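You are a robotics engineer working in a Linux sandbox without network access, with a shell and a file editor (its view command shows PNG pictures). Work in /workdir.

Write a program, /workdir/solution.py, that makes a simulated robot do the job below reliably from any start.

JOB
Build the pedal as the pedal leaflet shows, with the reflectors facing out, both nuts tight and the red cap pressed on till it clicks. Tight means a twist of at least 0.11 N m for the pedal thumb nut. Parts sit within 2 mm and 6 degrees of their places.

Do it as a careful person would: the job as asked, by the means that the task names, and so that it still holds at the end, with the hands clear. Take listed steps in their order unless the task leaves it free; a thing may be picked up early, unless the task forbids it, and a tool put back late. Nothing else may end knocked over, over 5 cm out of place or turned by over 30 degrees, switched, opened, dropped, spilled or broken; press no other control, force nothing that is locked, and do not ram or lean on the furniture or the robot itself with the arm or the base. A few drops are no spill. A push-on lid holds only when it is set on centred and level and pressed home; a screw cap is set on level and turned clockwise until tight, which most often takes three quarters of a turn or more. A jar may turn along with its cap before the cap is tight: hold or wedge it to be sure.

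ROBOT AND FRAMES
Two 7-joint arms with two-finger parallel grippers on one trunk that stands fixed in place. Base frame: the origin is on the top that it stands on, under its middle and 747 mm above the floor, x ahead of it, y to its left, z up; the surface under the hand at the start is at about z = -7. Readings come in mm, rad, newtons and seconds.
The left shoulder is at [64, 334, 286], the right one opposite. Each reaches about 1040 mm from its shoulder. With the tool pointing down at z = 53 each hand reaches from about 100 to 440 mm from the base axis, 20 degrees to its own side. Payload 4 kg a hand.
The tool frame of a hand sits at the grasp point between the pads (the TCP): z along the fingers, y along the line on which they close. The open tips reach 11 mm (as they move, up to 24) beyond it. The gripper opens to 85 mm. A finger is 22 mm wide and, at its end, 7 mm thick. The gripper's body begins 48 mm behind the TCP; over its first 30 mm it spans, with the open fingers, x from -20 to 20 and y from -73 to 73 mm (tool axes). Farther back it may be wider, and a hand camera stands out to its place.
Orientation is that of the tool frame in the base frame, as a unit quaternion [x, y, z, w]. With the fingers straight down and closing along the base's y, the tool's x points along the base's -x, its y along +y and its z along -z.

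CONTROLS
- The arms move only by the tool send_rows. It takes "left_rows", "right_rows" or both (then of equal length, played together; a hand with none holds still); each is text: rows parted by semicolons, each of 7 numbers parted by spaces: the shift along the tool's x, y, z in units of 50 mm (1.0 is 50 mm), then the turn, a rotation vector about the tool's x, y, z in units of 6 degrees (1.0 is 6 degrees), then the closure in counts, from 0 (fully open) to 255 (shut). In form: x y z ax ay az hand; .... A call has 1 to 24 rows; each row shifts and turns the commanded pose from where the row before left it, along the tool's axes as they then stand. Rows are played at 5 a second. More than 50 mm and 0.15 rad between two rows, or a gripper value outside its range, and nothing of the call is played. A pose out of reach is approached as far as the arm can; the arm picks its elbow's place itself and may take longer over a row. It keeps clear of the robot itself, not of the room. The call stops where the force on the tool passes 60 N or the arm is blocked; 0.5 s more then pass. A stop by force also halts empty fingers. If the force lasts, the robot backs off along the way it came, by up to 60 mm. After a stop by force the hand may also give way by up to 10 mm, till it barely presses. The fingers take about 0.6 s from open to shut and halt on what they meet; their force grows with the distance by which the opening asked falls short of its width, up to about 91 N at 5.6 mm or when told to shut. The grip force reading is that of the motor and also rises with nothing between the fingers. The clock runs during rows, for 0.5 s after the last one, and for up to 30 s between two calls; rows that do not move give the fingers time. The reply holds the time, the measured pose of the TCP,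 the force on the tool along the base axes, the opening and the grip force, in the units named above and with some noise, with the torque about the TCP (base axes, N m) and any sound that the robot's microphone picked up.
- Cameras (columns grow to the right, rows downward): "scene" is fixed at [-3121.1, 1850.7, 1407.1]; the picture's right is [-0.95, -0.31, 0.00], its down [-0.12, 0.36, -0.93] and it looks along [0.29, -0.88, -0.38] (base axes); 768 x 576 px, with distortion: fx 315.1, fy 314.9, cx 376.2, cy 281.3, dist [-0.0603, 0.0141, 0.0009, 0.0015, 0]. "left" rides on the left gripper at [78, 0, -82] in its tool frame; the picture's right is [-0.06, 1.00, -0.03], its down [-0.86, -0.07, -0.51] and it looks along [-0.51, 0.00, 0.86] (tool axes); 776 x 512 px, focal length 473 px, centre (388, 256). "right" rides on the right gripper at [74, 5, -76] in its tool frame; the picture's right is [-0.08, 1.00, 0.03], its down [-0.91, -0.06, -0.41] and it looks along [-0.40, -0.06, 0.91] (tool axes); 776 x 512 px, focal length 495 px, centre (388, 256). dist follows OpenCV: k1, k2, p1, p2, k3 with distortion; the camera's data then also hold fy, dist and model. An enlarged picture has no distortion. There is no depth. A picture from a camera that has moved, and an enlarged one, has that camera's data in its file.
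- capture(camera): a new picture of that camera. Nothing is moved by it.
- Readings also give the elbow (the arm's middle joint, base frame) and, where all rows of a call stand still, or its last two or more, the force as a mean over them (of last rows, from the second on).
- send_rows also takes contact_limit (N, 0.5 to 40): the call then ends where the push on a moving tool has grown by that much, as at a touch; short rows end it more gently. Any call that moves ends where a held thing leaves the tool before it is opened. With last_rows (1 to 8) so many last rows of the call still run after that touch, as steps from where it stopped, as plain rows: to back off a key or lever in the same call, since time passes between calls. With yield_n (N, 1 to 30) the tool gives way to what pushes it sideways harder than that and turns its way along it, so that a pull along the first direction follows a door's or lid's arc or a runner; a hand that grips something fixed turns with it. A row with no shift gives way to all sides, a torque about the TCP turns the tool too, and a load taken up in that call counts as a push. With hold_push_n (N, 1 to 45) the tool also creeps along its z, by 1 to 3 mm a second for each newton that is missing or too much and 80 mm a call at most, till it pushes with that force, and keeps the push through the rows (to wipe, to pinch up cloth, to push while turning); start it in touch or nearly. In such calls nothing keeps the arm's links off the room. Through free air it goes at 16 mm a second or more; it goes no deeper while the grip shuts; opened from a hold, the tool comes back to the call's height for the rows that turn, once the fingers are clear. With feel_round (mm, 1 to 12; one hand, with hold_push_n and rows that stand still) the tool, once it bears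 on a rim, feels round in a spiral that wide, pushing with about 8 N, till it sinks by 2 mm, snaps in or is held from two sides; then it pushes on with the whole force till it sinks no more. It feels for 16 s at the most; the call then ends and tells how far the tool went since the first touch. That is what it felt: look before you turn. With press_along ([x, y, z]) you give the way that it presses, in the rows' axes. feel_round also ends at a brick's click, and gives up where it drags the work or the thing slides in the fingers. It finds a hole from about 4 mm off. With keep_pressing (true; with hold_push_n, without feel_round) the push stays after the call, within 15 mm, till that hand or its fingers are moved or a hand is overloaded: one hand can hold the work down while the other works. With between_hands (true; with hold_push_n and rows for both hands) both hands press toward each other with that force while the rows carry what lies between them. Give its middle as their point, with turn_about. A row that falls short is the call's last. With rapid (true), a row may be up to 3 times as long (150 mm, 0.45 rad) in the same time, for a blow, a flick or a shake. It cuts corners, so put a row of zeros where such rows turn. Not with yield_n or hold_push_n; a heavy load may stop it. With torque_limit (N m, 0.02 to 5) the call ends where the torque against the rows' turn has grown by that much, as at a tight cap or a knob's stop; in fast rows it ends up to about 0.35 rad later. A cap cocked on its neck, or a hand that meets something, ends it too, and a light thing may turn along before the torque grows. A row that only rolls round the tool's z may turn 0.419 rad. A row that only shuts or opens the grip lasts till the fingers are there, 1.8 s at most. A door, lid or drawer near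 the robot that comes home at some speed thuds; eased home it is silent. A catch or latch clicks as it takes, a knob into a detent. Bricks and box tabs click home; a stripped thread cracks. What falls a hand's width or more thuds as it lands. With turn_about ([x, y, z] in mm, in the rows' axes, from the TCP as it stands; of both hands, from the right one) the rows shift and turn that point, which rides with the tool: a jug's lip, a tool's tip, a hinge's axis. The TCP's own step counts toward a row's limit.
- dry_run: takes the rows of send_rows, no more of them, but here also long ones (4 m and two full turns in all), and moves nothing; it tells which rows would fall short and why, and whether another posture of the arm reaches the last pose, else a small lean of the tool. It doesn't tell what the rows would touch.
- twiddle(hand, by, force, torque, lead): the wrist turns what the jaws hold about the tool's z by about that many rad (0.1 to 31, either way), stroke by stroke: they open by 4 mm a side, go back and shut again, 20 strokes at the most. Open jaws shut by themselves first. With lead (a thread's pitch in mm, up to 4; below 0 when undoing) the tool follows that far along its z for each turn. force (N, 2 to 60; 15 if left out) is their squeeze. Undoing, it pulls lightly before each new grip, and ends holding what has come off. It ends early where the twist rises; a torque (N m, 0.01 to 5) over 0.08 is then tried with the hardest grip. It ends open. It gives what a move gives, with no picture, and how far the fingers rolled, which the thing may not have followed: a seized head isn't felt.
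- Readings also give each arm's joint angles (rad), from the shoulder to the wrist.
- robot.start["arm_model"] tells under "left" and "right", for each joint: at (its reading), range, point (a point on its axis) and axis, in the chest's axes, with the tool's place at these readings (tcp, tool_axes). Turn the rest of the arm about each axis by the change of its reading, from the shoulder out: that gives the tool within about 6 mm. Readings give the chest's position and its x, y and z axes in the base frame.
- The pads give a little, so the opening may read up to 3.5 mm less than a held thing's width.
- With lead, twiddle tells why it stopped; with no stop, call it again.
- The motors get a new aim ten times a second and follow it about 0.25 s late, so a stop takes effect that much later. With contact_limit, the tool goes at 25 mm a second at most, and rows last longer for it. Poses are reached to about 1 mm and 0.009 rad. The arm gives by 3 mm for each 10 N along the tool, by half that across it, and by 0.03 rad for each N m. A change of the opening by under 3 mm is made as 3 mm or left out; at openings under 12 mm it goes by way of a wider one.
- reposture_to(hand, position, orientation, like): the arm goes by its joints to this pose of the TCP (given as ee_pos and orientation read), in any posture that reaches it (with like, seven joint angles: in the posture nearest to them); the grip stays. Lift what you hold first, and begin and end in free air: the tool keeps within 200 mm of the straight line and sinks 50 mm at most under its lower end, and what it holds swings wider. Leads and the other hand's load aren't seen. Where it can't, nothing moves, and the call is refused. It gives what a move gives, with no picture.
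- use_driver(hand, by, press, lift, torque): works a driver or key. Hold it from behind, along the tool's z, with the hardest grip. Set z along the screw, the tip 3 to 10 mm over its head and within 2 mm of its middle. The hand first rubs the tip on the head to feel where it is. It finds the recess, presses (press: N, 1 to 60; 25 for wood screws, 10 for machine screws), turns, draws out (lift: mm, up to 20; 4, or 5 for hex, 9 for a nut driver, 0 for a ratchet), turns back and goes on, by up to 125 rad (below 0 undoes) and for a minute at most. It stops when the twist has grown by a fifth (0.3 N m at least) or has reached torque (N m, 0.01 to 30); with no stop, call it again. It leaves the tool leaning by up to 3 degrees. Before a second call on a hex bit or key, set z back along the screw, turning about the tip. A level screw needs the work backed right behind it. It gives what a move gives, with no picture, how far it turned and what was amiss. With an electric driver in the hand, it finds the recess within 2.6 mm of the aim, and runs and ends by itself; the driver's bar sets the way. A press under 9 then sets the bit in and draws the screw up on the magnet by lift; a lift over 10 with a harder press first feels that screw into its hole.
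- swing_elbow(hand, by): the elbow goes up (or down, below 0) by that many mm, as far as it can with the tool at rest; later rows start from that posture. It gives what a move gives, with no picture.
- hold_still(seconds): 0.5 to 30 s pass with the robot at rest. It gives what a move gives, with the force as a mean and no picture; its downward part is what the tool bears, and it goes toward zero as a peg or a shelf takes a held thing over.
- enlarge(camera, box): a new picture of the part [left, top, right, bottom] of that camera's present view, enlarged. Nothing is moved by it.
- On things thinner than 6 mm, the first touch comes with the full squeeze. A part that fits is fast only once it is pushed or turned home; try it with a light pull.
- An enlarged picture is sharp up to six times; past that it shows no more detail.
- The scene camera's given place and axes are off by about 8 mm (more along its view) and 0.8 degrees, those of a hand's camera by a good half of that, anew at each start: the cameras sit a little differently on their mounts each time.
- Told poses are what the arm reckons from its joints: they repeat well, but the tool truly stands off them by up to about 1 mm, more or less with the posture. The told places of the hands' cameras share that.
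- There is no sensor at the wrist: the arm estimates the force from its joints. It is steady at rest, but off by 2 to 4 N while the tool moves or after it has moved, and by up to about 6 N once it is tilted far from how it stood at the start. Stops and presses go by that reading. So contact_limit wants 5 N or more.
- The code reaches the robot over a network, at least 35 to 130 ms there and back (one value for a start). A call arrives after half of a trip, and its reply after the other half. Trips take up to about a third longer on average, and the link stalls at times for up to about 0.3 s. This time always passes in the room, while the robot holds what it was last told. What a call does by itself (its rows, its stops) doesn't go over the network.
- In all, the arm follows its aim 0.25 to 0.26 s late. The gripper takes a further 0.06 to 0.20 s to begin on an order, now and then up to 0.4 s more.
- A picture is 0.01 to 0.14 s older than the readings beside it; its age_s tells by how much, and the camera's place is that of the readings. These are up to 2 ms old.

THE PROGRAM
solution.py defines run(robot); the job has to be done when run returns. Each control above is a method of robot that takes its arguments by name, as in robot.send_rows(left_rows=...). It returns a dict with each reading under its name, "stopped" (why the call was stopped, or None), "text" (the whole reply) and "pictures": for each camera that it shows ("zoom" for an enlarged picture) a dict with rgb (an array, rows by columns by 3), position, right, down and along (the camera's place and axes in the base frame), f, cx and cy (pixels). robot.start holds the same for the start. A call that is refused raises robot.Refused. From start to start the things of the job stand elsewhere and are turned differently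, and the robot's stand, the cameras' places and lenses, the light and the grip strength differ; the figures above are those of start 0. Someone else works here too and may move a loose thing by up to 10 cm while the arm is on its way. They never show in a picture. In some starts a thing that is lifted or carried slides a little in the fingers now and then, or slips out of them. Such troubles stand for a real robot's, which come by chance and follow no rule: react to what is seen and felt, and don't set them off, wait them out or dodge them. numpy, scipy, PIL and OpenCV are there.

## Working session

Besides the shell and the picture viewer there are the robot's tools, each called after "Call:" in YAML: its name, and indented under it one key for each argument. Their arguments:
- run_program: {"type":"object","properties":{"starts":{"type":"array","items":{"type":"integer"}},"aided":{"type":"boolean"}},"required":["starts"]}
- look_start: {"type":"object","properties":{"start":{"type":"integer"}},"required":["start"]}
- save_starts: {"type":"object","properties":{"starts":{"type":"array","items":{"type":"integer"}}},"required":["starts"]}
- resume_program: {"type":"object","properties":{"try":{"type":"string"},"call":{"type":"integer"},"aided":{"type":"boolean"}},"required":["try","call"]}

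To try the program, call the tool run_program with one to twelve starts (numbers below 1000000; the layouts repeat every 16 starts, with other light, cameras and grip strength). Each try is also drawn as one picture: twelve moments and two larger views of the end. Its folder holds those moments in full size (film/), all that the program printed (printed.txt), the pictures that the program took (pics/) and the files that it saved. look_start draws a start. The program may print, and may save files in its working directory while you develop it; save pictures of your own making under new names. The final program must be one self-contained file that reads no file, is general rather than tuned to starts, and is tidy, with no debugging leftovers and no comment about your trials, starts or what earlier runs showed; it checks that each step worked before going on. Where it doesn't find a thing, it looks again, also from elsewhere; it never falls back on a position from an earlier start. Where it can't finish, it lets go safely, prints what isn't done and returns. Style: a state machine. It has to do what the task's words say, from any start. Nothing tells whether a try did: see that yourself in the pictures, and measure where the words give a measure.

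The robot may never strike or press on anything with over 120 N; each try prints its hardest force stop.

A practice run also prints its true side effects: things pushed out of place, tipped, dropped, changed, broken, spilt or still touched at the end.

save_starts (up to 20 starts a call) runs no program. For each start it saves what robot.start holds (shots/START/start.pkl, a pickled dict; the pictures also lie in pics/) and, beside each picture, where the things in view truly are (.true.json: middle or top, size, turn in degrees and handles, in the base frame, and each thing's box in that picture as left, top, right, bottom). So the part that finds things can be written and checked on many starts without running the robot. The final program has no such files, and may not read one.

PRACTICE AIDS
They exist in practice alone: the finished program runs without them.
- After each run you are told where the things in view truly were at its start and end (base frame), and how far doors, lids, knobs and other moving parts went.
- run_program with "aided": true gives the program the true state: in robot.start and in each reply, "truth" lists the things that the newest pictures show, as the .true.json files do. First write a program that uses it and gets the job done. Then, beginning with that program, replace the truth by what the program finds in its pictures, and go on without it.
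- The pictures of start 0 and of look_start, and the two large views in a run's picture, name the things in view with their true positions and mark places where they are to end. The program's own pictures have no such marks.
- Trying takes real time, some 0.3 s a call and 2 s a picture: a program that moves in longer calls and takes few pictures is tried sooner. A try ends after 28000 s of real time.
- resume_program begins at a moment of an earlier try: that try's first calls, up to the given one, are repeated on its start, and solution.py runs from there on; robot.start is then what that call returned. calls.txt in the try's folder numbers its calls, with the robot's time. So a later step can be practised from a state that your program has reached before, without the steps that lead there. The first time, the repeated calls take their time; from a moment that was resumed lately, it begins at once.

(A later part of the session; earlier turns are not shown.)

```bash
cd /workdir && cat src/e_find.py src/f_bench.py
```

```text
# --------------------------------------------------------------------------- finding things

WORK_AREA = np.array([[-40.0, -680.0], [560.0, 680.0]])
EDGE_COS, EDGE_SIN, COUNT = range(NAVY + 1, NAVY + 4)


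def colours_of(rgb, white):
    """How much each pixel has of each colour class; white is the board's colour in that camera."""
    red, green, blue = np.moveaxis(np.log(rgb / np.float32(white) + 0.06), -1, 0)
    warmth = red - blue
    is_red = ramp(red - green - 0.2 * (green - blue), 0.5, 0.75)
    is_amber = ramp(warmth, 0.6, 0.95) * (1 - is_red)
    is_black = ramp(np.maximum(red, blue), -0.45, -0.75) * ramp(np.abs(warmth), 0.35, 0.15)
    is_blue = ramp(warmth, -0.1, -0.35)
    is_navy = is_blue * ramp(red + blue - 2 * green, 0.05, 0.3)
    return np.stack([is_amber, is_red, is_black, is_blue, is_navy], -1)


def edges_of(rgb):
    """Edges, at half the size, as vectors of up to unit length along twice the angle of their normals."""
    tone = np.log(rgb + np.float32(40)) @ np.float32(2 * np.eye(3) - 1 / 3)
    dx, dy = (cv2.Sobel(tone, -1, *order, scale=0.25) for order in ((1, 0), (0, 1)))
    xx, yy, xy = (halved(np.einsum("ijk,ijk->ij", a, b) / 3) for a, b in ((dx, dx), (dy, dy), (dx, dy)))
    return np.stack([xx - yy, 2 * xy], -1) / (xx + yy + 0.11 ** 2)[..., None]


def halved(image):
    return cv2.resize(image, None, fx=0.5, fy=0.5, interpolation=cv2.INTER_AREA)


def level_grid(low, high, cell, z):
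    xs, ys = np.meshgrid(*(np.arange(a, b, cell) for a, b in zip(low, high)))
    return np.stack([xs, ys, np.full_like(xs, z)], -1)


class Stack:
    """Views laid over each other on level planes, seen from above. Only what lies in a plane is sharp there."""

    def __init__(self, views, area, cell, floor):
        self.cell, self.floor = cell, floor
        self.places = level_grid(*area, cell, floor)
        self.sheets = [sheet for sheet in (self.flatten(view, area) for view in views) if sheet]
        self.layers = {}

    def flatten(self, view, area):
        """A view's colours, edges and coverage on the floor plane, with its corner and its eye."""
        coarse = level_grid(area[0] - 90, area[1] + 90, 4 * self.cell, self.floor)
        shown = view.shows(coarse.reshape(-1, 3)).reshape(coarse.shape[:2]).astype(np.uint8)
        left, top, width, height = cv2.boundingRect(shown)
        if min(width, height) < 3:
            return None
        corner = coarse[top, left, :2] - 1.5 * self.cell
        fine = level_grid(corner - self.cell / 4, corner + (4 * np.array([width, height]) - 0.5) * self.cell,
                          self.cell / 2, self.floor)
        eye = view.camera[:3, 3]
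        blur = 0.25 * self.cell * view.focal / (eye[2] - self.floor)
        rgb = sample(cv2.GaussianBlur(view.rgb, (0, 0), blur), view.project(fine))
        cover = np.kron(cv2.erode(shown, None)[top:top + height, left:left + width], np.ones((4, 4), np.float32))
        features = np.dstack([colours_of(halved(rgb), view.hand.white), edges_of(rgb), np.ones_like(cover)])
        return features * cover[..., None], corner, eye

    def layer(self, z):
        """The mean colours and edges of the views on the plane nearest to that height, and their count."""
        index = round((z - self.floor) / 3)
        if index not in self.layers:
            total = np.zeros((*self.places.shape[:2], COUNT + 1), np.float32)
            for features, corner, eye in self.sheets:
                spread = (eye[2] - self.floor) / (eye[2] - self.floor - 3 * index)
                shift = (eye[:2] + spread * (self.places[0, 0, :2] - eye[:2]) - corner) / self.cell
                total += cv2.warpAffine(features, np.c_[spread * np.eye(2), shift], total.shape[1::-1],
                                        flags=cv2.INTER_LINEAR | cv2.WARP_INVERSE_MAP)
            total[..., :COUNT] /= total[..., COUNT:] + 0.3
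            self.layers[index] = np.ascontiguousarray(np.moveaxis(total, 2, 0))
        return self.layers[index]

    def gather(self, cells, point, channel):
        """One channel at the cells, each shifted by the point's x and y, on the point's plane."""
        shift = round(point[1] / self.cell) * self.places.shape[1] + round(point[0] / self.cell)
        return self.layer(point[2])[channel].take(cells + shift, mode="clip")

    def score(self, cells, pattern, pose):
        """How much each cell looks like the pattern, which the pose turns and lifts."""
        sides = np.zeros((4, len(cells)), np.float32)
        angles = 2 * (pattern.normals + np.radians(bearing_of(pose[:3, 0])))
        for point, angle, weight, side in zip(carry(pose, pattern.edges), angles, pattern.weights, pattern.sides):
            sides[side] += float(weight * np.cos(angle)) * self.gather(cells, point, EDGE_COS)
            sides[side] += float(weight * np.sin(angle)) * self.gather(cells, point, EDGE_SIN)
        total = (sides.mean(0) + sides.min(0)) / 2
        for point, weight in zip(carry(pose, pattern.spots), pattern.spot_weights):
            total += float(weight) * self.gather(cells, point, pattern.colour)
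        return total


class Pattern:
    """What a thing that lies in a certain way looks like from above: edges, and colour within but not around."""

    def __init__(self, kind, way, period, scale):
        shape = kind.shape
        lying = way @ frame(-kind.middle)
        lying = raised(lying, -carry(lying, shape.points)[:, 2].min())
        self.pose = frame(scale * lying[:3, 3], lying[:3, :3])
        self.colour = NAVY if kind is BEARING else kind.colour
        points, tangents = scale * carry(lying, shape.points), shape.tangents @ lying[:3, :3].T
        eye = carry(inv(lying), 5000 * Z)
        weights = shape.weights(eye) * ~shape.hides(shape.points, eye, -0.05) * (np.abs(tangents[:, 2]) < 0.7)
        chosen = np.flatnonzero(weights)
        chosen = chosen[::1 + len(chosen) // 72]
        self.edges = points[chosen]
        self.normals = np.arctan2(tangents[chosen, 0], -tangents[chosen, 1])
        self.sides = np.where(np.cos(2 * self.normals) > 0, self.edges[:, 0] > 0, 2 + (self.edges[:, 1] > 0))
        self.weights = weights[chosen] / np.bincount(self.sides, weights[chosen])[self.sides]
        self.core = scale * carry(lying, kind.core[:0] if self.colour is None else kind.core)
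        self.spots, self.spot_weights = self.core, np.full(len(self.core), 0.5 / max(len(self.core), 1))
        if self.colour in (AMBER, RED, BLACK, NAVY):
            rays = np.c_[circle(1, sides=12), np.zeros(12)]
            extremes = points[np.argmax(points @ (rays + 1e-3 * Z).T, 0)]
            self.spots = np.r_[self.core, extremes + 4 * rays]
            self.spot_weights = np.r_[self.spot_weights, np.full(12, -0.5 / 12)]
        self.radius = np.linalg.norm(points[:, :2], axis=1).max()
        self.period = period

    def yaws(self, cell):
        count = int(np.ceil(np.radians(self.period) * max(self.radius, 12) / (2 * cell)))
        return np.linspace(0, self.period, max(count, 1), endpoint=False)

    def worth_trying(self, stack, level):
        """The cells near which there is enough of the colour, or enough of edges."""
        if self.colour in (AMBER, RED, BLACK):
            colour = stack.layer(level + self.core[:, 2].mean())[self.colour]
            return cv2.dilate(colour, np.ones((5, 5))).ravel() > 0.3
        edges = np.hypot(*stack.layer(level + np.median(self.edges[:, 2]))[EDGE_COS:COUNT])
        window = int(2 * (min(self.radius, 20) + 3) / stack.cell)
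        return cv2.blur(edges, (window, window)).ravel() > 0.035


def proposals(stack, kind, scale, supports, count):
    """The likeliest poses of things of a kind, best first. A support is a height and the cells that it covers."""
    found = []
    for way, period in kind.ways:
        pattern = Pattern(kind, way, period, scale)
        for level, covered in supports:
            cells = np.flatnonzero(covered & pattern.worth_trying(stack, level))
            poses = [frame(level * Z, spin(yaw * Z)) for yaw in pattern.yaws(stack.cell)]
            if len(cells) == 0:
                continue
            scores = np.array([stack.score(cells, pattern, pose) for pose in poses])
            best, places = scores.max(0), stack.places.reshape(-1, 3)[cells] * [1, 1, 0]
            for _ in range(count):
                i = best.argmax()
                if best[i] > 0.1:
                    found.append((best[i], frame(places[i]) @ poses[scores[:, i].argmax()] @ pattern.pose))
                best[np.linalg.norm(places - places[i], axis=1) < 14] = 0
    return sorted(found, key=lambda entry: -entry[0])[:count]


def find_board(views):
    """The pose of the middle of the grey board's top, its y pointing away from the robot, and the kit's scale."""
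    stack = Stack(views, WORK_AREA, 5.0, 5.0)
    layer = stack.layer(5.0)
    grey = (1 - 2.3 * layer[BLUE]) * np.minimum(layer[COUNT], 1)
    around = level_grid([-400.0, -400.0], [401, 401], 5.0, 0.0)
    tries = []
    for yaw in np.arange(-135.0, -45.0, 1.5):
        beyond = np.max(np.abs(around @ spin(yaw * Z))[..., :2] - 0.96 * BOARD_OUTLINE[2], -1)
        scores = cv2.filter2D(grey, -1, -np.sign(beyond) * (np.abs(beyond) < 30), borderType=cv2.BORDER_CONSTANT)
        tries.append((scores.max(), frame(stack.places.reshape(-1, 3)[scores.argmax()], spin(yaw * Z))))
    pose = max(tries, key=lambda entry: entry[0])[1]
    sights = [Sight(view, BOARD, lambda x, back=inv(view.camera): back @ nudged(pose, x) @ grow(x[6]),
                    [view.fingers()]) for view in views]
    sigma = [5, 8, 8, 1e-3, 1e-3, 1, 0.03]
    x, quality = max((fit(sights, [0, 0, z, 0, 0, 0, scale], sigma, 14) for z in (-6, 6) for scale in (0.94, 0.99)),
                     key=lambda result: result[1])
    return nudged(pose, x), x[6], quality


# --------------------------------------------------------------------------- what is known of the bench


class Part:
    """A part where it was last seen, and how sure that sighting is."""

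    def __init__(self, kind, pose, merit=0.0):
        self.kind, self.pose, self.merit = kind, pose, merit

    @property
    def upright(self):
        return self.pose[2, 2] > 0.97 or self.kind.reversible and self.pose[2, 2] < -0.97


def best_of(parts):
    return max(parts, key=lambda part: part.merit)


class Bench:
    """The board, the jig with what has been fitted to it, and the loose parts."""

    def __init__(self, board, scale, columns):
        self.board, self.scale, self.columns = board, scale, columns
        self.jig = None
        self.fitted, self.loose = [], []
        self.off_table = None

    @property
    def board_z(self):
        return self.board[2, 3]

    @property
    def table_z(self):
        return self.board_z - self.scale * BOARD_THICKNESS

    def sized(self, pose):
        return pose @ grow(self.scale)

    def middle(self, part):
        return carry(self.sized(part.pose), part.kind.middle)

    def points(self, part):
        return carry(self.sized(part.pose), part.kind.shape.points)

    def pedal(self):
        """The jig and the parts on it, whose poses are kept relative to it."""
        return [Part(JIG, self.jig)] + [Part(part.kind, self.jig @ part.pose) for part in self.fitted]

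    def screens(self, parts):
        return [(part.kind.shape, self.sized(part.pose)) for part in parts]

    def beyond(self, places, pose, outline):
        """About how far each place lies outside an outline's box; negative within."""
        local = carry(inv(self.sized(pose)), places)[..., :2]
        return np.maximum(local - outline.max(0), outline.min(0) - local).max(-1)

    def board_colour(self, views):
        points = carry(self.sized(self.board), level_grid([-340.0, -90.0], [341, 91], 20, 0).reshape(-1, 3))
        return np.median(np.concatenate([sample(v.rgb, v.project(points)[None])[0, v.shows(points)] for v in views]), 0)

    def map_table(self, views):
        """Notes how far each place lies from the open blue top: there stand leaflets, or the table ends."""
        stack = Stack(views, WORK_AREA, 5.0, self.table_z)
        layer = stack.layer(self.table_z)
        on_board = self.beyond(stack.places, self.board, BOARD_OUTLINE) < 5
        top = cv2.morphologyEx(np.uint8(on_board | (layer[BLUE] > 0.3)), cv2.MORPH_OPEN, np.ones((3, 3)))
        labels = cv2.connectedComponents(top)[1]
        top = np.uint8(labels == np.median(labels[on_board]))
        top = cv2.morphologyEx(top, cv2.MORPH_CLOSE, cv2.getStructuringElement(cv2.MORPH_ELLIPSE, (13, 13)))
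        self.off_table = 5 * cv2.distanceTransform(1 - top, cv2.DIST_L2, 3)

    def distance_off_table(self, places):
        return sample(self.off_table, (places[..., :2] - WORK_AREA[0]) / 5)

    def supports(self, stack, kind):
        """The heights on which a thing of this kind may rest, each with the stack's cells that it covers."""
        places, scale = stack.places, self.scale
        off_board = self.beyond(places, self.board, BOARD_OUTLINE)
        on_table = (off_board > 0) & (self.distance_off_table(places) < 30)
        for column in self.columns:
            on_table &= np.linalg.norm(places[..., :2] - column, axis=-1) > 55
        levels = [(self.table_z, on_table), (self.board_z, off_board < 4)]
        if kind is not JIG:
            off_foot = self.beyond(places, self.jig, FOOT_OUTLINE)
            off_pedal = self.beyond(places, self.jig, stadium(90, 24))
            levels = [(z, covered & (off_foot > 0)) for z, covered in levels]
            levels.append((self.board_z + scale * FOOT_HEIGHT, (off_foot < 2) & (off_pedal > 3)))
            kinds = [part.kind for part in self.fitted]
            levels.append((self.jig[2, 3] + scale * (BODY_TOP * (BLOCK in kinds) + 3 * (PLATE in kinds)), off_pedal < 0))
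            levels += [(self.board_z + scale * height, self.beyond(places, self.board, outline) < kind.size[0] / 3)
                       for outline, height, user in FIXTURES if user is kind]
        return [(z, covered.ravel()) for z, covered in levels if covered.any()]

    def refine(self, views, part, shift, sink, tilt, reach, others=()):
        """Fit a part's pose to the views, given how far off it may be: level, in height and in lean."""
        kind = part.kind
        is_round = abs(part.pose[2, 2]) > 0.97 and not kind.period
        yaw = 0 if is_round else np.degrees(min(shift, 4) / max(kind.size[:2].max() / 2, 6))
        pose, quality = fit_pose(views, kind.shape, part.pose, [shift, shift, sink, tilt, tilt, yaw], reach,
                                 self.screens(others), self.scale * kind.middle, self.scale)
        seen = Part(kind, pose)
        seen.merit = quality * self.colour_share(views, seen, others) * (1 - 0.4 * ramp(self.sunk(seen), 0.8, 4))
        return seen

    def sunk(self, part):
        """How deep a sighting would have the part lie within the board or the table."""
        points = self.points(part)
        on_board = self.beyond(points, self.board, BOARD_OUTLINE) < -5
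        return np.max(np.where(on_board, self.board_z, self.table_z) - points[:, 2])

    def colour_share(self, views, part, others=()):
        """1 if the part's own colour, or glare, shows where it should, down to 0. Bare metal just mustn't look warm."""
        metal = part.kind.colour is None or part.kind is BEARING and not part.upright
        core, shares = carry(self.sized(part.pose), part.kind.core), [[0.5]]
        for view in views if len(core) else ():
            shown = view.shows(core)
            for shape, pose in self.screens(others):
                shown &= ~shape.hides(carry(inv(pose), core), carry(inv(pose), view.camera[:3, 3]), 0)
            rgb = sample(view.rgb, view.project(core)[None])[0, shown]
            colours = colours_of(rgb, view.hand.white).T
            own = 1 - 1.3 * (colours[AMBER] + colours[RED]) if metal else colours[part.kind.colour]
            shares.append(np.maximum(own, rgb[:, 0] > 238))
        return ramp(np.concatenate(shares).mean(), 0.1, 0.5)

    def find(self, views, stack, kind, tries):
        """Things of a kind that the views may show, the likeliest first."""
        found = []
        for score, pose in proposals(stack, kind, self.scale, self.supports(stack, kind), tries):
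            middle = self.middle(Part(kind, pose))
            near = sorted((view for view in views if view.shows(middle[None])[0]),
                          key=lambda view: np.linalg.norm(view.camera[:3, 3] - middle) / view.focal)[:4]
            if near:
                part = self.refine(near, Part(kind, pose), 1.5 * stack.cell, 0.5, 0, 2 * stack.cell,
                                   [] if kind is JIG else self.pedal())
                found.append(Part(kind, part.pose, part.merit * np.sqrt(min(score, 1))))
        fitted = [] if kind is JIG else [part for part in self.pedal() if part.kind is kind]
        found = [part for part in found if not any(self.overlap(part, other) for other in fitted)]
        return sorted(found, key=lambda part: -part.merit)

    def find_jig(self, views):
        """Look for the jig all over the bench; its x is kept toward where it pointed before."""
        found = self.find(views, Stack(views, WORK_AREA, 3.0, self.table_z), JIG, 2)
        if not found or found[0].merit < 0.3:
            raise Trouble("the jig is not to be seen")
        before = self.board if self.jig is None else self.jig
        self.jig = found[0].pose @ turn(180 * Z * (found[0].pose[:3, 0] @ before[:3, 0] < 0))

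    def overlap(self, a, b):
        return any(one.kind.shape.distance(carry(inv(self.sized(one.pose)), [self.middle(other)]))[0] < 5
                   for one, other in ((a, b), (b, a)))

    def crowds(self, sighting, part):
        """Whether a new sighting of a part lies where another one is known to be."""
        return any(self.overlap(sighting, other) for other in self.loose if other is not part)

    def take_stock(self, views, wanted, mistaken):
        """List the loose parts anew. Sightings like those that proved mistaken count less."""
        stack = Stack(views, WORK_AREA, 1.5, self.table_z)
        sightings = [part for kind in dict.fromkeys(wanted) for part in self.find(views, stack, kind, 8)]
        for part in sightings:
            part.merit *= 0.6 ** sum(other.kind is part.kind and self.overlap(part, other) for other in mistaken)
        self.loose, wanted = [], list(wanted)
        for part in sorted(sightings, key=lambda part: -part.merit):
            if part.merit > 0.12 and part.kind in wanted and not any(self.overlap(part, p) for p in self.loose):
                self.loose.append(part)
                wanted.remove(part.kind)

    def study(self, views, part):
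        """The best reading of close views of a part's surroundings. It may lean on something there."""
        place, pedal = self.middle(part)[:2], self.pedal()
        stack = Stack(views, np.array([place - 75, place + 75]), 1.0, self.table_z)
        guesses = [guess for guess in self.find(views, stack, part.kind, 8) if not self.crowds(guess, part)]
        level = [self.refine(views, guess, 1, 0.7, 0, 1, pedal) for guess in guesses[:3] + [part]]
        best = best_of(level)
        if best.merit > 0.62:
            return best
        lean = 12 if part.kind.size.max() > 40 else 30
        starts = [Part(part.kind, nudged(one.pose, np.r_[0, 0, 2, tip], self.scale * part.kind.middle))
                  for one in level for tip in (0 * X, lean * X, -lean * X, lean * Y, -lean * Y)]
        leaning = best_of(self.refine(views, start, 3, 4, lean / 2, 5, pedal) for start in starts)
        leaning = self.refine(views, leaning, 1, 1, lean / 6, 2, pedal)
        return leaning if leaning.merit > best.merit + 0.06 else best

    def twins(self, part, pivot):
        """The part, and the part turned about a pivot in the way that looks much the same from afar."""
        kind, about = part.kind, frame(self.scale * pivot)
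        if kind.period != 360 and kind.reversible:
            return [part]
        return [part, Part(kind, part.pose @ about @ turn(180 * (Z if kind.period else X)) @ inv(about))]

    def confirm(self, view, part):
        """A loose part's pose in a close view from above."""
        return best_of(self.refine([view], twin, 2, 0.3, 0, 3.5, self.pedal())
                       for twin in self.twins(part, part.kind.centre))

    def follow_jig(self, view, others=()):
        """Measure the jig anew in a close view. Returns whether it was still about where it had been."""
        level = raised(self.jig, self.board_z + self.scale * JIG_RISE - self.jig[2, 3])
        seen = self.refine([view], Part(JIG, level), 2, 0.3, 0, 4, [*self.pedal()[1:], *others])
        if seen.merit > 0.35:
            self.jig = seen.pose
        return seen.merit > 0.35

    def block_at(self, x):
        return next(part for part in self.fitted if part.kind is BLOCK and part.pose[0, 3] * x > 0)

    def follow_block(self, view, x, others=()):
        """Measure how the tread block on one side stands on its rod. Returns by how much it is turned."""
        block = self.block_at(x)
        rest = [part for part in self.pedal() if part.kind is not BLOCK]
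        seen = self.refine([view], Part(BLOCK, self.jig @ block.pose), 0.8, 0.2, 0, 2, [*rest, *others])
        block.pose = inv(self.jig) @ seen.pose
        return wrap(bearing_of(block.pose[:3, 0]), 180)

    def seat(self, step):
        if step.kind is REFLECTOR:
            return self.jig @ self.block_at(step.x).pose @ frame(self.scale * SLOT_X * X)
        return self.jig @ frame(self.scale * (step.x * X + step.z * Z), spin(180 * Z * (step.x < 0)))

    def find_on_jig(self, view, step):
        """The best reading of a step's part on the jig: home, stuck on its way down, or the wrong way round."""
        seat, pedal = self.seat(step), self.pedal()
        readings = [self.refine([view], twin, 0.5, 1.0, 1.5, 1.5, pedal)
                    for height in np.arange(0, self.scale * (step.entry - step.z) + 2, 3)
                    for twin in self.twins(Part(step.kind, raised(seat, height)), step.kind.middle)]
        return readings[0] if readings[0].merit > best_of(readings).merit - 0.04 else best_of(readings)

    def find_in_hand(self, view, kind, held):
        """Where a held part sits in the tool frame: about as it was taken, unless it has plainly slid."""
        pivot = carry(inv(held), (tip_reach(view.gap) - kind.bite) * Z)
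        twist = 1.0 if kind.period else 0.1
        readings = []
        for sigma, reach, handicap in (([0.4, 0.7, 0.4, 0.7, 1.5, twist], 2, 0), ([0.7, 1, 5, 1.5, 8, twist], 9, 0.08)):
            pose, quality = fit_pose([view], kind.shape, view.tool @ held, sigma, reach, (), pivot, self.scale, view.tool)
            merit = quality * self.colour_share([view], Part(kind, pose)) - handicap
            readings.append(Part(kind, inv(view.tool) @ pose, merit))
        return best_of(readings)
```

```bash
cd /workdir && cat src/g_plan.py
```

```text
# --------------------------------------------------------------------------- planning


class Terrain:
    """Height maps of what stands on the bench, 1 mm to the cell, with the things widened by several margins."""

    CORNER, SIZE = np.array([-340.0, -980.0]), (1200, 1960)
    SLOPE, TOP = 1.8, 280.0  # of the leaflets' stands

    def __init__(self, bench, parts):
        board, scale = bench.sized(bench.board), bench.scale
        prisms = [carry(board, layers_of(outline, [height])) for outline, height, _ in [(BOARD_OUTLINE, 0, None), *FIXTURES]]
        prisms += [np.array(layers_of(circle(50, *column), [900])) for column in bench.columns]
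        prisms += [carry(bench.sized(part.pose), corners) for part in parts for corners in part.kind.shape.corners]
        places = level_grid(self.CORNER + 2, self.CORNER + self.SIZE, 5.0, 0.0)
        leaflets = np.minimum(self.SLOPE * bench.distance_off_table(places), self.TOP) * (places[..., 0] > 360)
        self.wall = places[(leaflets > 20) & (np.abs(places[..., 1]) < 500), 0].min(initial=540) - 10, bench.table_z
        ground = cv2.resize(np.float32(bench.table_z + leaflets), self.SIZE)
        self.maps = {margin: ground.copy() for margin in (1, 4, 7, 18)}
        for prism in sorted(prisms, key=lambda corners: corners[:, 2].max()):
            outline = cv2.convexHull(np.int32(np.rint(8 * (prism[:, :2] - self.CORNER))))
            for margin, heights in self.maps.items():
                cv2.fillConvexPoly(heights, outline, prism[:, 2].max(), shift=3)
                cv2.polylines(heights, [outline], True, prism[:, 2].max(), 2 * margin - 1, shift=3)
        self.travel_z = bench.jig[2, 3] + scale * ROD_TOP + 18

    def over(self, points, margin):
        cells = np.clip(np.rint(points[:, :2] - self.CORNER).astype(int), 0, np.array(self.SIZE) - 1)
        return np.min(points[:, 2] - self.maps[margin][cells[:, 1], cells[:, 0]])

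    def headroom(self, pose, *gaps, roomy=False):
        """How far the hand could sink from a pose before it touches, or before it comes near if roomy."""
        gaps = tuple(int(round(gap)) for gap in gaps)
        fingers, body = carry(pose, finger_points(gaps)), carry(pose, body_points(max(gaps)))
        if roomy:
            return min(self.over(fingers, 4), self.over(body, 18) - 12, self.over_wall(pose))
        return min(self.over(fingers, 1), self.over(body, 7) - 2, self.over_wall(pose))

    def over_wall(self, pose):
        """How far the wrist and forearm of a leaning hand stay over the leaflets, taken as one sloping wall."""
        x, z = carry(pose, -WRIST_BACK * Z)[::2] - self.wall
        return np.inf if pose[2, 2] < -0.97 else z - 65 - np.clip(self.SLOPE * (x + 60), 0, self.TOP)

    def aloft(self, pose, load=()):
        """The pose raised, if need be, so that the hand and the points that it holds clear the jig."""
        points = np.r_[finger_points((20,)), body_points(40), np.reshape(load, (-1, 3))]
        return raised(pose, max(0, self.travel_z - carry(pose, points)[:, 2].min()))

    def way(self, hand, goal, load=()):
        """Poses by which a hand rises and gets over a goal: straight, or else upright over the middle of the bench."""
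        start, goal = self.aloft(hand.aim, load), self.aloft(goal, load)
        passed = hand.route([start, goal], 40.0)[len(hand.route([start], 40.0)):-1]
        if all(np.isfinite(hand.strain(pose)) and self.headroom(pose, 60, roomy=True) > 0 for pose in passed):
            return [start, goal]
        stops = [frame([np.clip(x, 240, 330), y, z], tool_rotation(heading_of(pose)))
                 for pose in (start, goal) for x, y, z in [pose[:3, 3]]]
        return [start, *(self.aloft(stop, load) for stop in stops), goal]


class Grasp:
    """A way for one hand to take a part. The goal is the tool's pose at the seat, or where the part is put down."""

    def __init__(self, hand, pose, width, opening, purchase, cost):
        self.hand, self.pose, self.width, self.opening = hand, pose, width, opening
        self.purchase, self.cost = purchase, cost
        self.to_seat, self.goal = True, None


def pinches(part, scale):
    """Where a part can be pinched: the point, the closing direction, the width, points of contact, a cost."""
    kind, rotation = part.kind, part.pose[:3, :3]
    up = rotation.T @ Z
    if kind.period:
        directions = [(Y, 0), (-Y, 0), (X, 5), (-X, 5)]
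    elif abs(up[2]) > 0.97:
        directions = [(spin(angle * Z) @ X, 0) for angle in range(0, 360, 15)]
    else:
        directions = [(spin(roll * Z) @ unit(np.cross(up, Z)), abs(wrap(roll, 180)))
                      for roll in (0, 180, 20, -20, 160, 200)]
    if not (kind.reversible or part.upright):
        directions += [(rotation.T @ spin(angle * Z) @ X, 45) for angle in range(0, 360, 15)]
    heights = [kind.hold, kind.size[2] - kind.hold] if kind.tall else [kind.hold]
    places = [height * Z + aside * X for height in heights for aside in ((0, -28, 28) if kind is PLATE else (0,))]
    for direction, cost in directions + [(Z, 20), (-Z, 20)]:
        extent = kind.shape.points @ direction
        width, by_ends = scale * np.ptp(extent), abs(direction[2]) > 0.5
        if abs(direction @ up) > 0.6 or width > 70:
            continue
        spread = box_points((-4, -4, -4), (4, 4, 4), 2.0) * (1 - np.abs(direction) if by_ends or kind.period else Z)
        for place in [kind.middle] if by_ends else places:
            point = place + direction * ((extent.min() + extent.max()) / 2 - place @ direction)
            if (point - kind.middle) @ up > -12:
                contact = carry(part.pose, scale * np.clip(point + spread, kind.low, kind.high))
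                yield carry(part.pose, scale * point), rotation @ direction, width, contact, cost + abs(place[0])


def grasps_of(part, scale, hands, terrain):
    """All the grasps of a part that the arms reach and that touch nothing else."""
    for point, closing, width, contact, cost in pinches(part, scale):
        fingers = unit(closing * closing[2] - Z)
        upright = np.c_[np.cross(closing, fingers), closing, fingers]
        for pitch in (0, 10, -10, 20, -20, 30, -30, -38, 45, 52, 60):
            rotation = upright @ spin(pitch * Y)
            centred = frame(point + (part.kind.bite - tip_reach(width)) * rotation[:, 2], rotation)
            able = [hand for hand in hands if np.isfinite(hand.strain(centred) + hand.strain(raised(centred, 140)))]
            options = []
            for aside, spare in itertools.product((0, 4, -4), (12, 6)) if able else ():
                pose, opening = centred @ frame(aside * X), max(width + spare, 13)
                pose = raised(pose, max(0, 0.2 - terrain.headroom(pose, width, opening)))
                x, _, z = carry(inv(pose), contact).T
                purchase = np.minimum(11 - np.abs(x), tip_reach(width) - z).max()
                if purchase > 1.8:
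                    cramped = terrain.headroom(pose, opening, roomy=True) < -1
                    extra = 0.5 * abs(aside) + 12 - spare + 8 * cramped + 10 * ramp(purchase, 5, 2)
                    options.append((extra, pose, opening, purchase))
                    if extra == 0:
                        break
            if options:
                extra, pose, opening, purchase = min(options, key=lambda option: option[0])
                extra += cost + 0.25 * abs(pitch)
                for hand in able:
                    yield Grasp(hand, pose, width, opening, purchase, extra + hand.strain(pose))


def tool_for(held, middle, up, heading, place):
    """The tool pose that brings a held part's middle to a place, with a direction of the tool frame upward."""
    rotation = tool_rotation(heading) @ swing_onto(up, -Z)
    return frame(place - rotation @ carry(held, middle), rotation)


def standing_end(kind, held):
    """The direction, in the tool frame, that points up when the held part stands as it is fitted."""
    return -held[:3, 2] if kind.reversible and held[2, 2] > 0 else held[:3, 2]


def seating(grasp, kind, held, seat, scale, terrain):
    """The cost and the tool pose with which a held part would be home in its seat; None if there is none."""
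    up, middle = standing_end(kind, held), scale * kind.middle
    lean = angle_between(up, -Z)
    if lean > 33 or abs(up[1]) > 0.2 or kind.period and abs(held[1, 1]) < 0.9:
        return None
    options = []
    for heading in bearing_of(seat[:3, 0]) + np.array([0, 180]):
        pose = tool_for(held, middle, up, heading, carry(seat, middle))
        twist = wrap(bearing_of((pose @ held)[:3, 0]) - bearing_of(seat[:3, 0]), kind.period) if kind.period else 0
        pose = tool_for(held, middle, up, heading - twist, carry(seat, middle))
        short = max(0, -terrain.headroom(pose, grasp.width, grasp.width + 8))
        cost = 0.4 * lean + max(grasp.hand.strain(raised(pose, rise)) for rise in (short, 100))
        if abs(twist) < 30 and short < 40 and np.isfinite(cost):
            options.append((cost, pose))
    return min(options, key=lambda option: option[0], default=None)


def free_spots(bench, others):
    """Clear places on the board, within reach of both hands, where a part can be put down; the best first."""
    board = bench.sized(bench.board)
    spots = carry(board, level_grid([-300.0, -50.0], [301, 71], 20, 0).reshape(-1, 3))
    things = np.concatenate([bench.points(part)[::5] for part in others]
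                            + [carry(board, layers_of(outline, [0])) for outline, _, _ in FIXTURES])
    room = np.linalg.norm(spots[:, None, :2] - things[:, :2], axis=2).min(1)
    merit = np.minimum(room, 70) - 0.15 * np.linalg.norm(spots[:, :2] - [290, 0], axis=1)
    for _ in range(5):
        best = spots[merit.argmax()]
        merit[np.linalg.norm(spots - best, axis=1) < 90] = -np.inf
        yield best


def setting_down(grasp, kind, held, scale, terrain, spots):
    """The cost and the tool pose with which to put a held part down: upright, else along the board; or None."""
    points, middle = carry(held @ grow(scale), kind.shape.points), scale * kind.middle
    if kind.period:
        sides = [held[:3, 0], held[:3, 1]] if kind is BLOCK else [held[:3, 0]] if kind is REFLECTOR else []
    else:
        sides = [unit(np.cross(held[:3, 2], X if abs(held[1, 2]) > 0.7 else Y))]
    as_found = grasp.pose[2, :3]
    ways = [(standing_end(kind, held), 0), (as_found, 250)] + [(sign * side, 100) for side in sides for sign in (1, -1)]
    options = []
    for (up, penalty), (rank, spot) in itertools.product(ways, enumerate(spots)):
        lean = angle_between(up, -Z)
        for heading in range(0, 360, 30) if lean < 65 and abs(up[1]) < 0.4 else ():
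            pose = tool_for(held, middle, up, heading, spot)
            pose = raised(pose, spot[2] - carry(pose, points)[:, 2].min())
            cost = (penalty * (1 + 0.3 * abs((pose @ held)[0, 2])) + 4 * rank + 0.25 * lean
                    + grasp.hand.strain(pose) + grasp.hand.strain(raised(pose, 140)))
            if np.isfinite(cost):
                drop = max(0, -terrain.headroom(pose, grasp.width, grasp.width + 10))
                if drop < (4 if kind.tall else 9):
                    cramped = terrain.headroom(pose, grasp.width + 10, roomy=True) < -drop - 1
                    options.append((cost + drop * max(drop, 3) + 8 * cramped, raised(pose, drop)))
    return min(options, key=lambda option: option[0], default=None)


def plan_grasp(part, seat, bench, hands, failed):
    """The best grasp from which a part can go to its seat, else to a place where it is easier to take; or None."""
    others = bench.pedal() + [other for other in bench.loose if other is not part]
    terrain = Terrain(bench, others)
    grasps = list(grasps_of(part, bench.scale, hands, terrain))
    for grasp in grasps:
        grasp.cost += sum(40 * ramp(np.linalg.norm(unspin(old.pose[:3, :3].T @ grasp.pose[:3, :3])), 45, 0)
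                          for old in failed if old.hand is grasp.hand)
    grasps.sort(key=lambda grasp: grasp.cost)
    spots, best, least = list(free_spots(bench, others)), None, np.inf
    for to_seat, detour in ((True, 0), (False, 35)):
        for grasp in itertools.takewhile(lambda grasp: grasp.cost + detour < least, grasps):
            held = inv(grasp.pose) @ part.pose
            onward = (seating(grasp, part.kind, held, seat, bench.scale, terrain) if to_seat
                      else setting_down(grasp, part.kind, held, bench.scale, terrain, spots))
            if onward and grasp.cost + detour + onward[0] < least:
                best, least = grasp, grasp.cost + detour + onward[0]
                best.to_seat, best.goal = to_seat, onward[1]
    return best
```

```bash
cd /workdir && cat src/h_job.py
```

```text
# --------------------------------------------------------------------------- the job

# Where the tool stands to look over its half of the bench: x, y toward its own side, z and pitch.
OUTLOOKS = [(280, 470, 340, 22), (260, 400, 310, 5), (280, 280, 340, 22),
            (260, 210, 310, 5), (280, 90, 340, 22), (260, 20, 310, 5)]
SQUEEZE = 4.0
NUT_TIGHT, NUT_PITCH = 0.11, 0.8
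SURE = 0.3
PATIENCE = 45


class State(enum.Enum):
    SURVEY = "learn the cameras, the board, the jig and the loose parts"
    CHOOSE = "choose a part for the leaflet's next step"
    SEARCH = "look over the whole bench again"
    INSPECT = "look closely at a doubtful part from two sides"
    PICK = "take the part"
    SET_DOWN = "stand the part on the board, to take it in another way"
    CARRY = "bring the part over its seat and measure both"
    INSERT = "feel the part into its seat and let go"
    CHECK = "see whether the part is home"
    PRESS = "press the part home with the finger tips"
    SQUARE = "set a tread block or the barrel straight"
    TIGHTEN = "screw a nut down"
    RECOVER = "get clear after a mishap"
    WITHDRAW = "take the hands away"
    DONE = "stop"


class Job:
    """The state machine. Each state is a method of the same name that returns the next state."""

    def __init__(self, robot):
        self.robot = robot
        self.hands = [Hand(robot, "right"), Hand(robot, "left")]
        self.hand = self.hands[1]
        self.bench = None
        self.steps = list(LEAFLET)
        self.mistaken, self.sweeps = [], 0
        self.part = self.grasp = self.held = None
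        self.begin_step()

    def begin_step(self):
        self.visits = dict.fromkeys(State, 0)
        self.failed, self.surprises = [], 0
        self.placed = self.fastened = False

    @property
    def step(self):
        return self.steps[0]

    def run(self, state=State.SURVEY):
        while state is not State.DONE:
            self.visits[state] += 1
            if sum(self.visits.values()) > PATIENCE:
                state = State.WITHDRAW
            state = self.attempt(getattr(self, state.name.lower())) or State.RECOVER
        if self.steps:
            print("Not done:", ", ".join(step.title for step in self.steps))
        else:
            print("The pedal is built.")

    def attempt(self, action):
        try:
            return action()
        except (Trouble, self.robot.Refused) as trouble:
            print(f"{action.__name__}: {trouble}")
            return None

    # ---- getting about

    def terrain(self):
        return Terrain(self.bench, self.bench.pedal() + self.bench.loose)

    def load(self):
        """Points of the held part in the tool frame."""
        return np.zeros((0, 3)) if self.held is None else self.bench.points(Part(self.step.kind, self.held))

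    def lift(self):
        """Rise straight up; where the robot's own shoulder is in the way, draw back along the fingers."""
        hand = self.hand
        if self.bench is None:
            clear = raised(hand.aim, max(0, SAFE_HEIGHT - hand.aim[2, 3]))
        else:
            clear = self.terrain().aloft(hand.aim, self.load())
        if self.placed and self.held is not None:
            if hand.approach(clear, 5, 15):
                self.let_go()
                raise Trouble(f"the {self.step.title} won't come off the jig")
            self.placed = False
        elif clear[2, 3] > hand.aim[2, 3] + 2:
            hand.go(clear, step=15, slack=np.inf)
            if hand.miss(clear) > 30:
                hand.go(hand.aim @ frame(-hand.miss(clear) * Z), step=15, slack=np.inf)

    def travel(self, goal, rise=0.0):
        """Bring the working hand over a pose that it can sink to, at least that high and clear of everything."""
        hand, terrain, load = self.hand, self.terrain(), self.load()
        for twisted in sorted({hand.is_twisted(), True}):
            if twisted:
                hand.go(*terrain.way(hand, hand.resting(np.clip(bearing_of(hand.wrist(hand.aim)), -55, 55)), load))
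                hand.straighten()
            way = terrain.way(hand, raised(goal, rise), load)
            if hand.can_follow([*way, goal]):
                return hand.go(*way)
        hand.barred.append(goal)
        raise Trouble(f"the {hand.name} arm can't follow the planned way")

    def park(self):
        if self.bench is None:
            self.lift()
            self.hand.go(self.hand.parking)
        else:
            self.travel(self.hand.parking)
        if abs(self.hand.joints[2]) > 0.8:
            self.hand.straighten()

    def use(self, hand):
        """One hand works at a time; the other waits beside its shoulder."""
        if hand is not self.hand:
            self.park()
        self.hand = hand

    def effort(self, hand, pose):
        """What it costs a hand to take up a pose."""
        return hand.strain(pose) + abs(hand.wound_heading(pose) - hand.wound_heading(hand.aim, hand.joints[6])) / 40

    def viewpoint(self, hand, place, headings=range(0, 360, 30)):
        """The easiest upright pose from which a hand's camera sees a place, at one of the headings if it can."""
        terrain, options = self.terrain(), []
        for heading, ahead, rise in itertools.product({*headings, *range(0, 360, 30)}, (0, 60, 120), (0, 60)):
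            pose = raised(terrain.aloft(frame(place + 60 * Z, tool_rotation(heading)) @ frame(ahead * X)), rise)
            amiss = np.abs(wrap(np.array(headings) - heading)).min()
            cut_off = ramp(hand.pixels(pose, place)[1] / hand.picture_size[1], 0.9, 1.0)
            options.append((self.effort(hand, pose) + (ahead + rise) / 8 + amiss + 60 * cut_off, pose))
        options.sort(key=lambda option: option[0])
        return next((option for option in options if terrain.headroom(option[1], 85, roomy=True) > 0), (np.inf, None))

    def stand_over(self, place, headings=range(0, 360, 30)):
        cost, pose = self.viewpoint(self.hand, place, headings)
        if not np.isfinite(cost):
            raise Trouble(f"the {self.hand.name} hand can't get to where it should look")
        self.travel(pose)

    def at_seat(self, x, z, gap):
        """A hand and its upright pose with the finger tips at a place on the jig, closing across the rods' line."""
        along = bearing_of(self.bench.jig[:3, 0])
        place = carry(self.bench.sized(self.bench.jig), [x, 0, z]) + tip_reach(gap) * Z
        options = [(hand, frame(place, tool_rotation(heading))) for hand in self.hands for heading in (along, along + 180)]
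        hand, pose = min(options, key=lambda option: self.effort(*option) + 8 * (option[0] is not self.hand))
        self.use(hand)
        return hand, pose

    # ---- looking

    def sweep(self, hand):
        """Pictures of a hand's half of the bench; each round takes them from other places."""
        self.use(hand)
        self.lift()
        hand.open_to(85)
        heading, aside = [(0, 0), (25, -45), (-25, 45)][self.sweeps // 2 % 3]
        self.sweeps += 1
        views = []
        for x, y, z, pitch in OUTLOOKS:
            hand.go(frame([x, hand.side * y + aside, z], tool_rotation(heading, pitch)))
            views.append(hand.capture())
        return views

    def look_round(self, place, points):
        """Two close views of some points, from sides that lie well apart."""
        self.hand.open_to(85)
        self.stand_over(place)
        first = self.hand.zoom(points)
        self.stand_over(place, heading_of(self.hand.aim) + np.arange(120, 241, 30))
        return [first, self.hand.zoom(points)]

    def look_at_jig(self):
        """A close view in which the jig is measured anew. If it has gone, it is looked for from higher up."""
        hand, bench = self.hand, self.bench
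        carried = [] if self.held is None else [Part(self.step.kind, hand.pose @ self.held)]
        view = hand.zoom(np.concatenate([bench.points(part) for part in bench.pedal() + carried]))
        if bench.follow_jig(view, carried):
            return view
        views = []
        for aside in (-90, 90):
            self.travel(frame([260, bench.jig[1, 3] + aside, SAFE_HEIGHT], tool_rotation(0, 12)))
            views.append(hand.capture())
        bench.find_jig(views)
        raise Trouble("the jig was not where it had been")

    def sight_load(self, view):
        seen = self.bench.find_in_hand(view, self.step.kind, self.held)
        if not self.hand.grips(self.grasp.width):
            raise Trouble(f"the {self.step.kind.name} has left the fingers")
        if seen.merit > 0.15:
            self.held = seen.pose

    def take_stock(self, views):
        self.bench.take_stock(views, [step.kind for step in self.steps], self.mistaken)

    def update(self, seen):
        """Replace the chosen part by a newer sighting of it."""
        self.bench.loose = [part for part in self.bench.loose if part is not self.part] + [seen]
        self.part = seen

    # ---- states

    def survey(self):
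        self.bench, far, fingers = None, {}, {}
        for hand in self.hands:
            far[hand] = self.sweep(hand)
            fingers[hand] = far[hand][-1:]
            for gap in (50, 20):
                hand.open_to(gap)
                fingers[hand].append(hand.capture())
            hand.correction = fit_camera_to_fingers(fingers[hand])
        views = sum(far.values(), [])
        board, scale, quality = find_board(views)
        if quality < SURE:
            raise Trouble("the board is not to be seen")
        bench = Bench(board, scale, [np.zeros(2)] + [hand.shoulder[:2] for hand in self.hands])
        for hand in self.hands:
            hand.white = bench.board_colour(far[hand])
        bench.map_table(views)
        bench.find_jig(views)
        self.bench, fits = bench, []
        for hand in self.hands[::-1]:
            self.use(hand)
            near = self.look_round(bench.jig[:3, 3] + ROD_TOP * Z, bench.points(Part(JIG, bench.jig)))
            hand.correction, *fitted = fit_camera_to_bench(fingers[hand], far[hand] + near, board, bench.jig, scale)
            fits.append(fitted)
        boards, jigs, scales = zip(*fits)
        bench.board, bench.jig, bench.scale = halfway(*boards), halfway(*jigs), np.mean(scales)
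        self.take_stock(views)
        return State.CHOOSE

    def choose(self):
        if not self.steps:
            return State.WITHDRAW
        parts = [part for part in self.bench.loose if part.kind is self.step.kind]
        if not parts:
            return State.SEARCH
        if self.part not in parts:
            self.part = best_of(parts)
        return State.PICK if self.part.upright and self.part.merit > SURE and not self.failed else State.INSPECT

    def search(self):
        views = sum((self.sweep(hand) for hand in sorted(self.hands, key=lambda hand: hand is not self.hand)), [])
        self.bench.find_jig(views)
        self.take_stock(views)
        return State.CHOOSE

    def inspect(self):
        bench, place = self.bench, self.bench.middle(self.part)
        self.use(min(self.hands, key=lambda hand: self.viewpoint(hand, place)[0] + 4 * (hand is not self.hand)))
        seen = bench.study(self.look_round(place, box_points(place - [45, 45, 10], place + [45, 45, 30], 90)), self.part)
        if seen.merit > SURE and not bench.crowds(seen, self.part):
            self.update(seen)
            return State.PICK
        print(f"inspect: no {self.part.kind.name} is where one was thought to be")
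        self.mistaken.append(self.part)
        return State.SEARCH

    def pick(self):
        bench, planned = self.bench, self.part
        grasp = self.grasp = plan_grasp(planned, bench.seat(self.step), bench, self.hands, self.failed)
        if grasp is None:
            planned.merit, self.part = SURE / 2, None
            raise Trouble(f"there is no room to take the {planned.kind.name}")
        hand, held = grasp.hand, inv(grasp.pose) @ planned.pose
        self.failed.append(grasp)
        self.use(hand)
        hand.counts = counts_of(grasp.opening)
        self.travel(grasp.pose)
        if grasp.pose[2, 2] > -0.98:
            hand.go(raised(grasp.pose, 55), step=20)
        views = [hand.zoom(bench.points(planned))]
        seen = bench.confirm(views[0], planned)
        if seen.merit > SURE:
            self.update(seen)
        if self.part is planned or np.linalg.norm(bench.points(seen) - bench.points(planned), axis=1).max() > 3:
            self.surprises += 1
            if self.surprises % 3:
                self.failed.pop()
            return State.PICK if self.part is seen and self.surprises % 3 else State.INSPECT
        hand.go(raised(seen.pose @ inv(held), 22 + planned.kind.size[2] / 4), step=20)
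        views.append(hand.zoom(bench.points(seen)))
        seen = bench.refine(views, seen, 1, 0.5, 0, 1.5, bench.pedal())
        if bench.refine(views[1:], seen, 0.3, 0.3, 0, 0, bench.pedal()).merit < SURE / 2:
            raise Trouble(f"the {seen.kind.name} is no longer under the fingers")
        goal = seen.pose @ inv(held)
        if hand.approach(raised(goal, -1.5 * (grasp.purchase < 4)), 5, 8) and hand.miss(goal) > 3:
            raise Trouble(f"the fingers met something on their way to the {seen.kind.name}")
        offset = carry(inv(hand.pose), goal[:3, 3]) * [1, 0, 1]
        hand.open_to(grasp.width - SQUEEZE)
        if not hand.grips(grasp.width):
            raise Trouble(f"the fingers closed to {hand.gap:.1f} mm, not on the {seen.kind.name}")
        self.held = frame(offset) @ held
        self.lift()
        if not hand.grips(grasp.width):
            self.held = None
            raise Trouble(f"the {seen.kind.name} slipped out as it was lifted")
        self.failed.pop()
        bench.loose.remove(self.part)
        return State.CARRY if grasp.to_seat else State.SET_DOWN

    def let_go(self):
        self.hand.open_to(self.grasp.width + 8)
        self.held = None
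        self.lift()

    def set_down(self):
        hand, bench, kind = self.hand, self.bench, self.step.kind
        self.sight_load(hand.zoom(carry(hand.pose, self.load())))
        spots = list(free_spots(bench, bench.pedal() + bench.loose))
        plan = setting_down(self.grasp, kind, self.held, bench.scale, self.terrain(), spots)
        if plan is None:
            raise Trouble(f"there is no place to stand the {kind.name}")
        goal = plan[1]
        self.travel(goal)
        if hand.approach(raised(goal, 4), 5, 8):
            hand.barred.append(goal)
            raise Trouble(f"something is in the way where the {kind.name} was to stand")
        hand.approach(raised(goal, -1), 1, 5)
        self.update(Part(kind, goal @ self.held, 1.0))
        self.let_go()
        return State.CHOOSE

    def carry(self):
        bench, grasp, step = self.bench, self.grasp, self.step
        plan = seating(grasp, step.kind, self.held, bench.seat(step), bench.scale, self.terrain())
        if plan:
            self.travel(plan[1])
            view = self.look_at_jig()
            self.sight_load(view)
            if step.kind is REFLECTOR:
                bench.follow_block(view, step.x, [Part(step.kind, view.tool @ self.held)])
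            plan = seating(grasp, step.kind, self.held, bench.seat(step), bench.scale, self.terrain())
        if not plan:
            return State.SET_DOWN
        grasp.goal = plan[1]
        return State.INSERT

    def insert(self):
        hand, step, home, scale = self.hand, self.step, self.grasp.goal, self.bench.scale
        entry = scale * (step.entry - step.z)
        last = max(scale * (step.rest - step.z), 1 - self.terrain().headroom(home, self.grasp.width, self.grasp.width + 8))
        hand.clicked, self.placed = False, True
        hand.go(raised(home, entry + 4), step=10)
        for level, pace, limit in ((max(entry - 6, last), 1, 7), (last, 4, 10)):
            for _ in range(3):
                above = hand.aim[2, 3] - home[2, 3]
                if above > level:
                    hand.approach(raised(hand.aim, level - 1 - above), pace, limit)
                stuck_at = hand.pose[2, 3] - home[2, 3]
                if stuck_at < level + 2:
                    break
                hand.push_down(12, 1, feel_round=3)
                if hand.pose[2, 3] - home[2, 3] > max(stuck_at - 1.5, level + 2):
                    raise Trouble(f"the {step.title} stops {stuck_at:.1f} mm above its seat")
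        if step.kind is BARREL:
            self.push_over_bearing(home)
        self.let_go()
        return State.TIGHTEN if step.kind is NUT else State.PRESS if step.snug else State.CHECK

    def push_over_bearing(self, home):
        """Try places ever farther round the barrel's seat, till a firm push sends it down."""
        hand = self.hand
        for count in range(12):
            aim = frame(0.45 * np.sqrt(count) * spin(137.5 * count * Z) @ X) @ home
            hand.play([raised(hand.aim, 2), raised(aim, 9.5)])
            if hand.approach(raised(aim, -1), 2, 7):
                hand.push_down(25, 1.6)
            if hand.pose[2, 3] - home[2, 3] < 3.5:
                return

    def check(self):
        bench, step = self.bench, self.step
        bench.loose = [part for part in bench.loose if part is not self.part]
        seat = bench.seat(step)
        top = carry(bench.sized(seat), step.kind.size * Z)
        self.hand.counts = counts_of(60)
        for aslant in (-1) ** self.visits[State.CHECK] * np.array([35, -35]):
            self.stand_over(top, bearing_of(seat[:3, 0]) + aslant + np.array([0] if step.x else [0, 180]))
            view = self.look_at_jig()
            seen = bench.find_on_jig(view, step)
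            if seen.merit > SURE:
                break
        else:
            print(f"check: the {step.title} is not on the jig")
            self.placed = False
            return State.SEARCH
        off = inv(bench.seat(step)) @ seen.pose
        right_way = off[0, 0] > 0 and off[2, 2] > 0
        leeway = min(1.0 + 0.5 * self.visits[State.CHECK], 2.5)
        if right_way and off[2, 3] < leeway and (self.fastened or step.kind not in (NUT, CAP)):
            if step.kind is REFLECTOR and abs(bench.follow_block(view, step.x, [seen])) > 3.5:
                return State.SQUARE
            bench.fitted.append(Part(step.kind, inv(bench.jig) @ bench.seat(step)))
            print(f"The {self.steps.pop(0).title} is home.")
            self.begin_step()
            return State.CHOOSE
        print(f"check: the {step.title} stands {off[2, 3]:.1f} mm high" + ", the wrong way round" * (not right_way))
        remedy = State.TIGHTEN if step.kind is NUT else State.PRESS
        if step.snug and step.kind is not CAP and self.visits[remedy] < 5 * self.visits[State.INSERT]:
            return State.SQUARE
        if right_way and self.visits[remedy] < 2 * self.visits[State.INSERT]:
            return remedy
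        if right_way and off[2, 3] < 2.5:
            return remedy if self.visits[remedy] < 5 else State.WITHDRAW
        self.update(seen)
        return State.PICK

    def press(self):
        step = self.step
        hand, goal = self.at_seat(1.1 * step.x, step.z + step.kind.size[2] - 1, step.straddle)
        self.travel(goal, step.entry - step.z + 8)
        hand.open_to(step.straddle)
        if hand.approach(goal, 4, 7) or step.snug:
            hand.push_down(45 if step.snug or self.visits[State.PRESS] > 1 else 20, 3)
        self.fastened = hand.clicked
        self.lift()
        return State.CHECK

    def square(self):
        kind, x = (BLOCK, np.sign(self.step.x) * (ROD_X + 4)) if self.step.x else (BARREL, 0)
        width = self.bench.scale * kind.size[1]
        hand, goal = self.at_seat(x, BODY_TOP - 12, width)
        hand.counts = counts_of(width + 12)
        self.travel(goal)
        if hand.approach(goal, 5, 8):
            raise Trouble(f"the fingers met something beside the {kind.name}")
        hand.open_to(width - SQUEEZE)
        if kind is BARREL:
            hand.play([frame(1.6 * np.sin(np.pi * t) * spin(900 * t * Z) @ X) @ goal for t in np.linspace(0, 1, 24)])
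        hand.open_to(width + 12)
        self.lift()
        return State.PRESS if kind is BARREL else State.CHECK

    def tighten(self):
        """Ask for twice the twist that is needed; less in a later round, in case the jig turns along."""
        torque = NUT_TIGHT * (2.0 if self.visits[State.TIGHTEN] == 1 else 1.4)
        gap = self.bench.scale * NUT.size[0] + 8
        hand, grip = self.at_seat(self.step.x, SPINDLE_TOP + 0.5, gap)
        self.travel(grip)
        hand.open_to(gap)
        stops = 0
        for _ in range(8):
            if hand.approach(grip, 5, 8):
                raise Trouble("the fingers met something beside the nut")
            reply = hand.twiddle(by=1.5 if stops else 16, force=20, torque=torque, lead=NUT_PITCH)
            stops = stops + 1 if "torque asked" in (reply["stopped"] or "") else 0
            if stops == 2:
                break
        self.fastened = stops == 2
        self.lift()
        return State.CHECK

    def recover(self):
        hand = self.hand
        hand.forget_aim()
        if self.held is not None and hand.grips(self.grasp.width):
            self.lift()
            if self.visits[State.RECOVER] % 3:
                return State.CARRY
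            self.failed.append(self.grasp)
            return State.SET_DOWN
        lost, self.held = self.held is not None, None
        hand.open_to(hand.gap + 10)
        self.lift()
        if self.bench is None or not (self.bench.loose or self.bench.fitted):
            return State.SURVEY
        return State.CHECK if self.placed or lost else State.CHOOSE

    def withdraw(self):
        if self.held is not None:
            self.attempt(self.lift)
            self.attempt(self.set_down)
        if self.held is not None:
            self.attempt(self.lower_and_let_go)
        self.attempt(self.park)
        return State.DONE

    def lower_and_let_go(self):
        self.hand.approach(raised(self.hand.aim, self.bench.table_z - self.hand.aim[2, 3]), 5, 6)
        self.let_go()


def run(robot):
    Job(robot).run()
```

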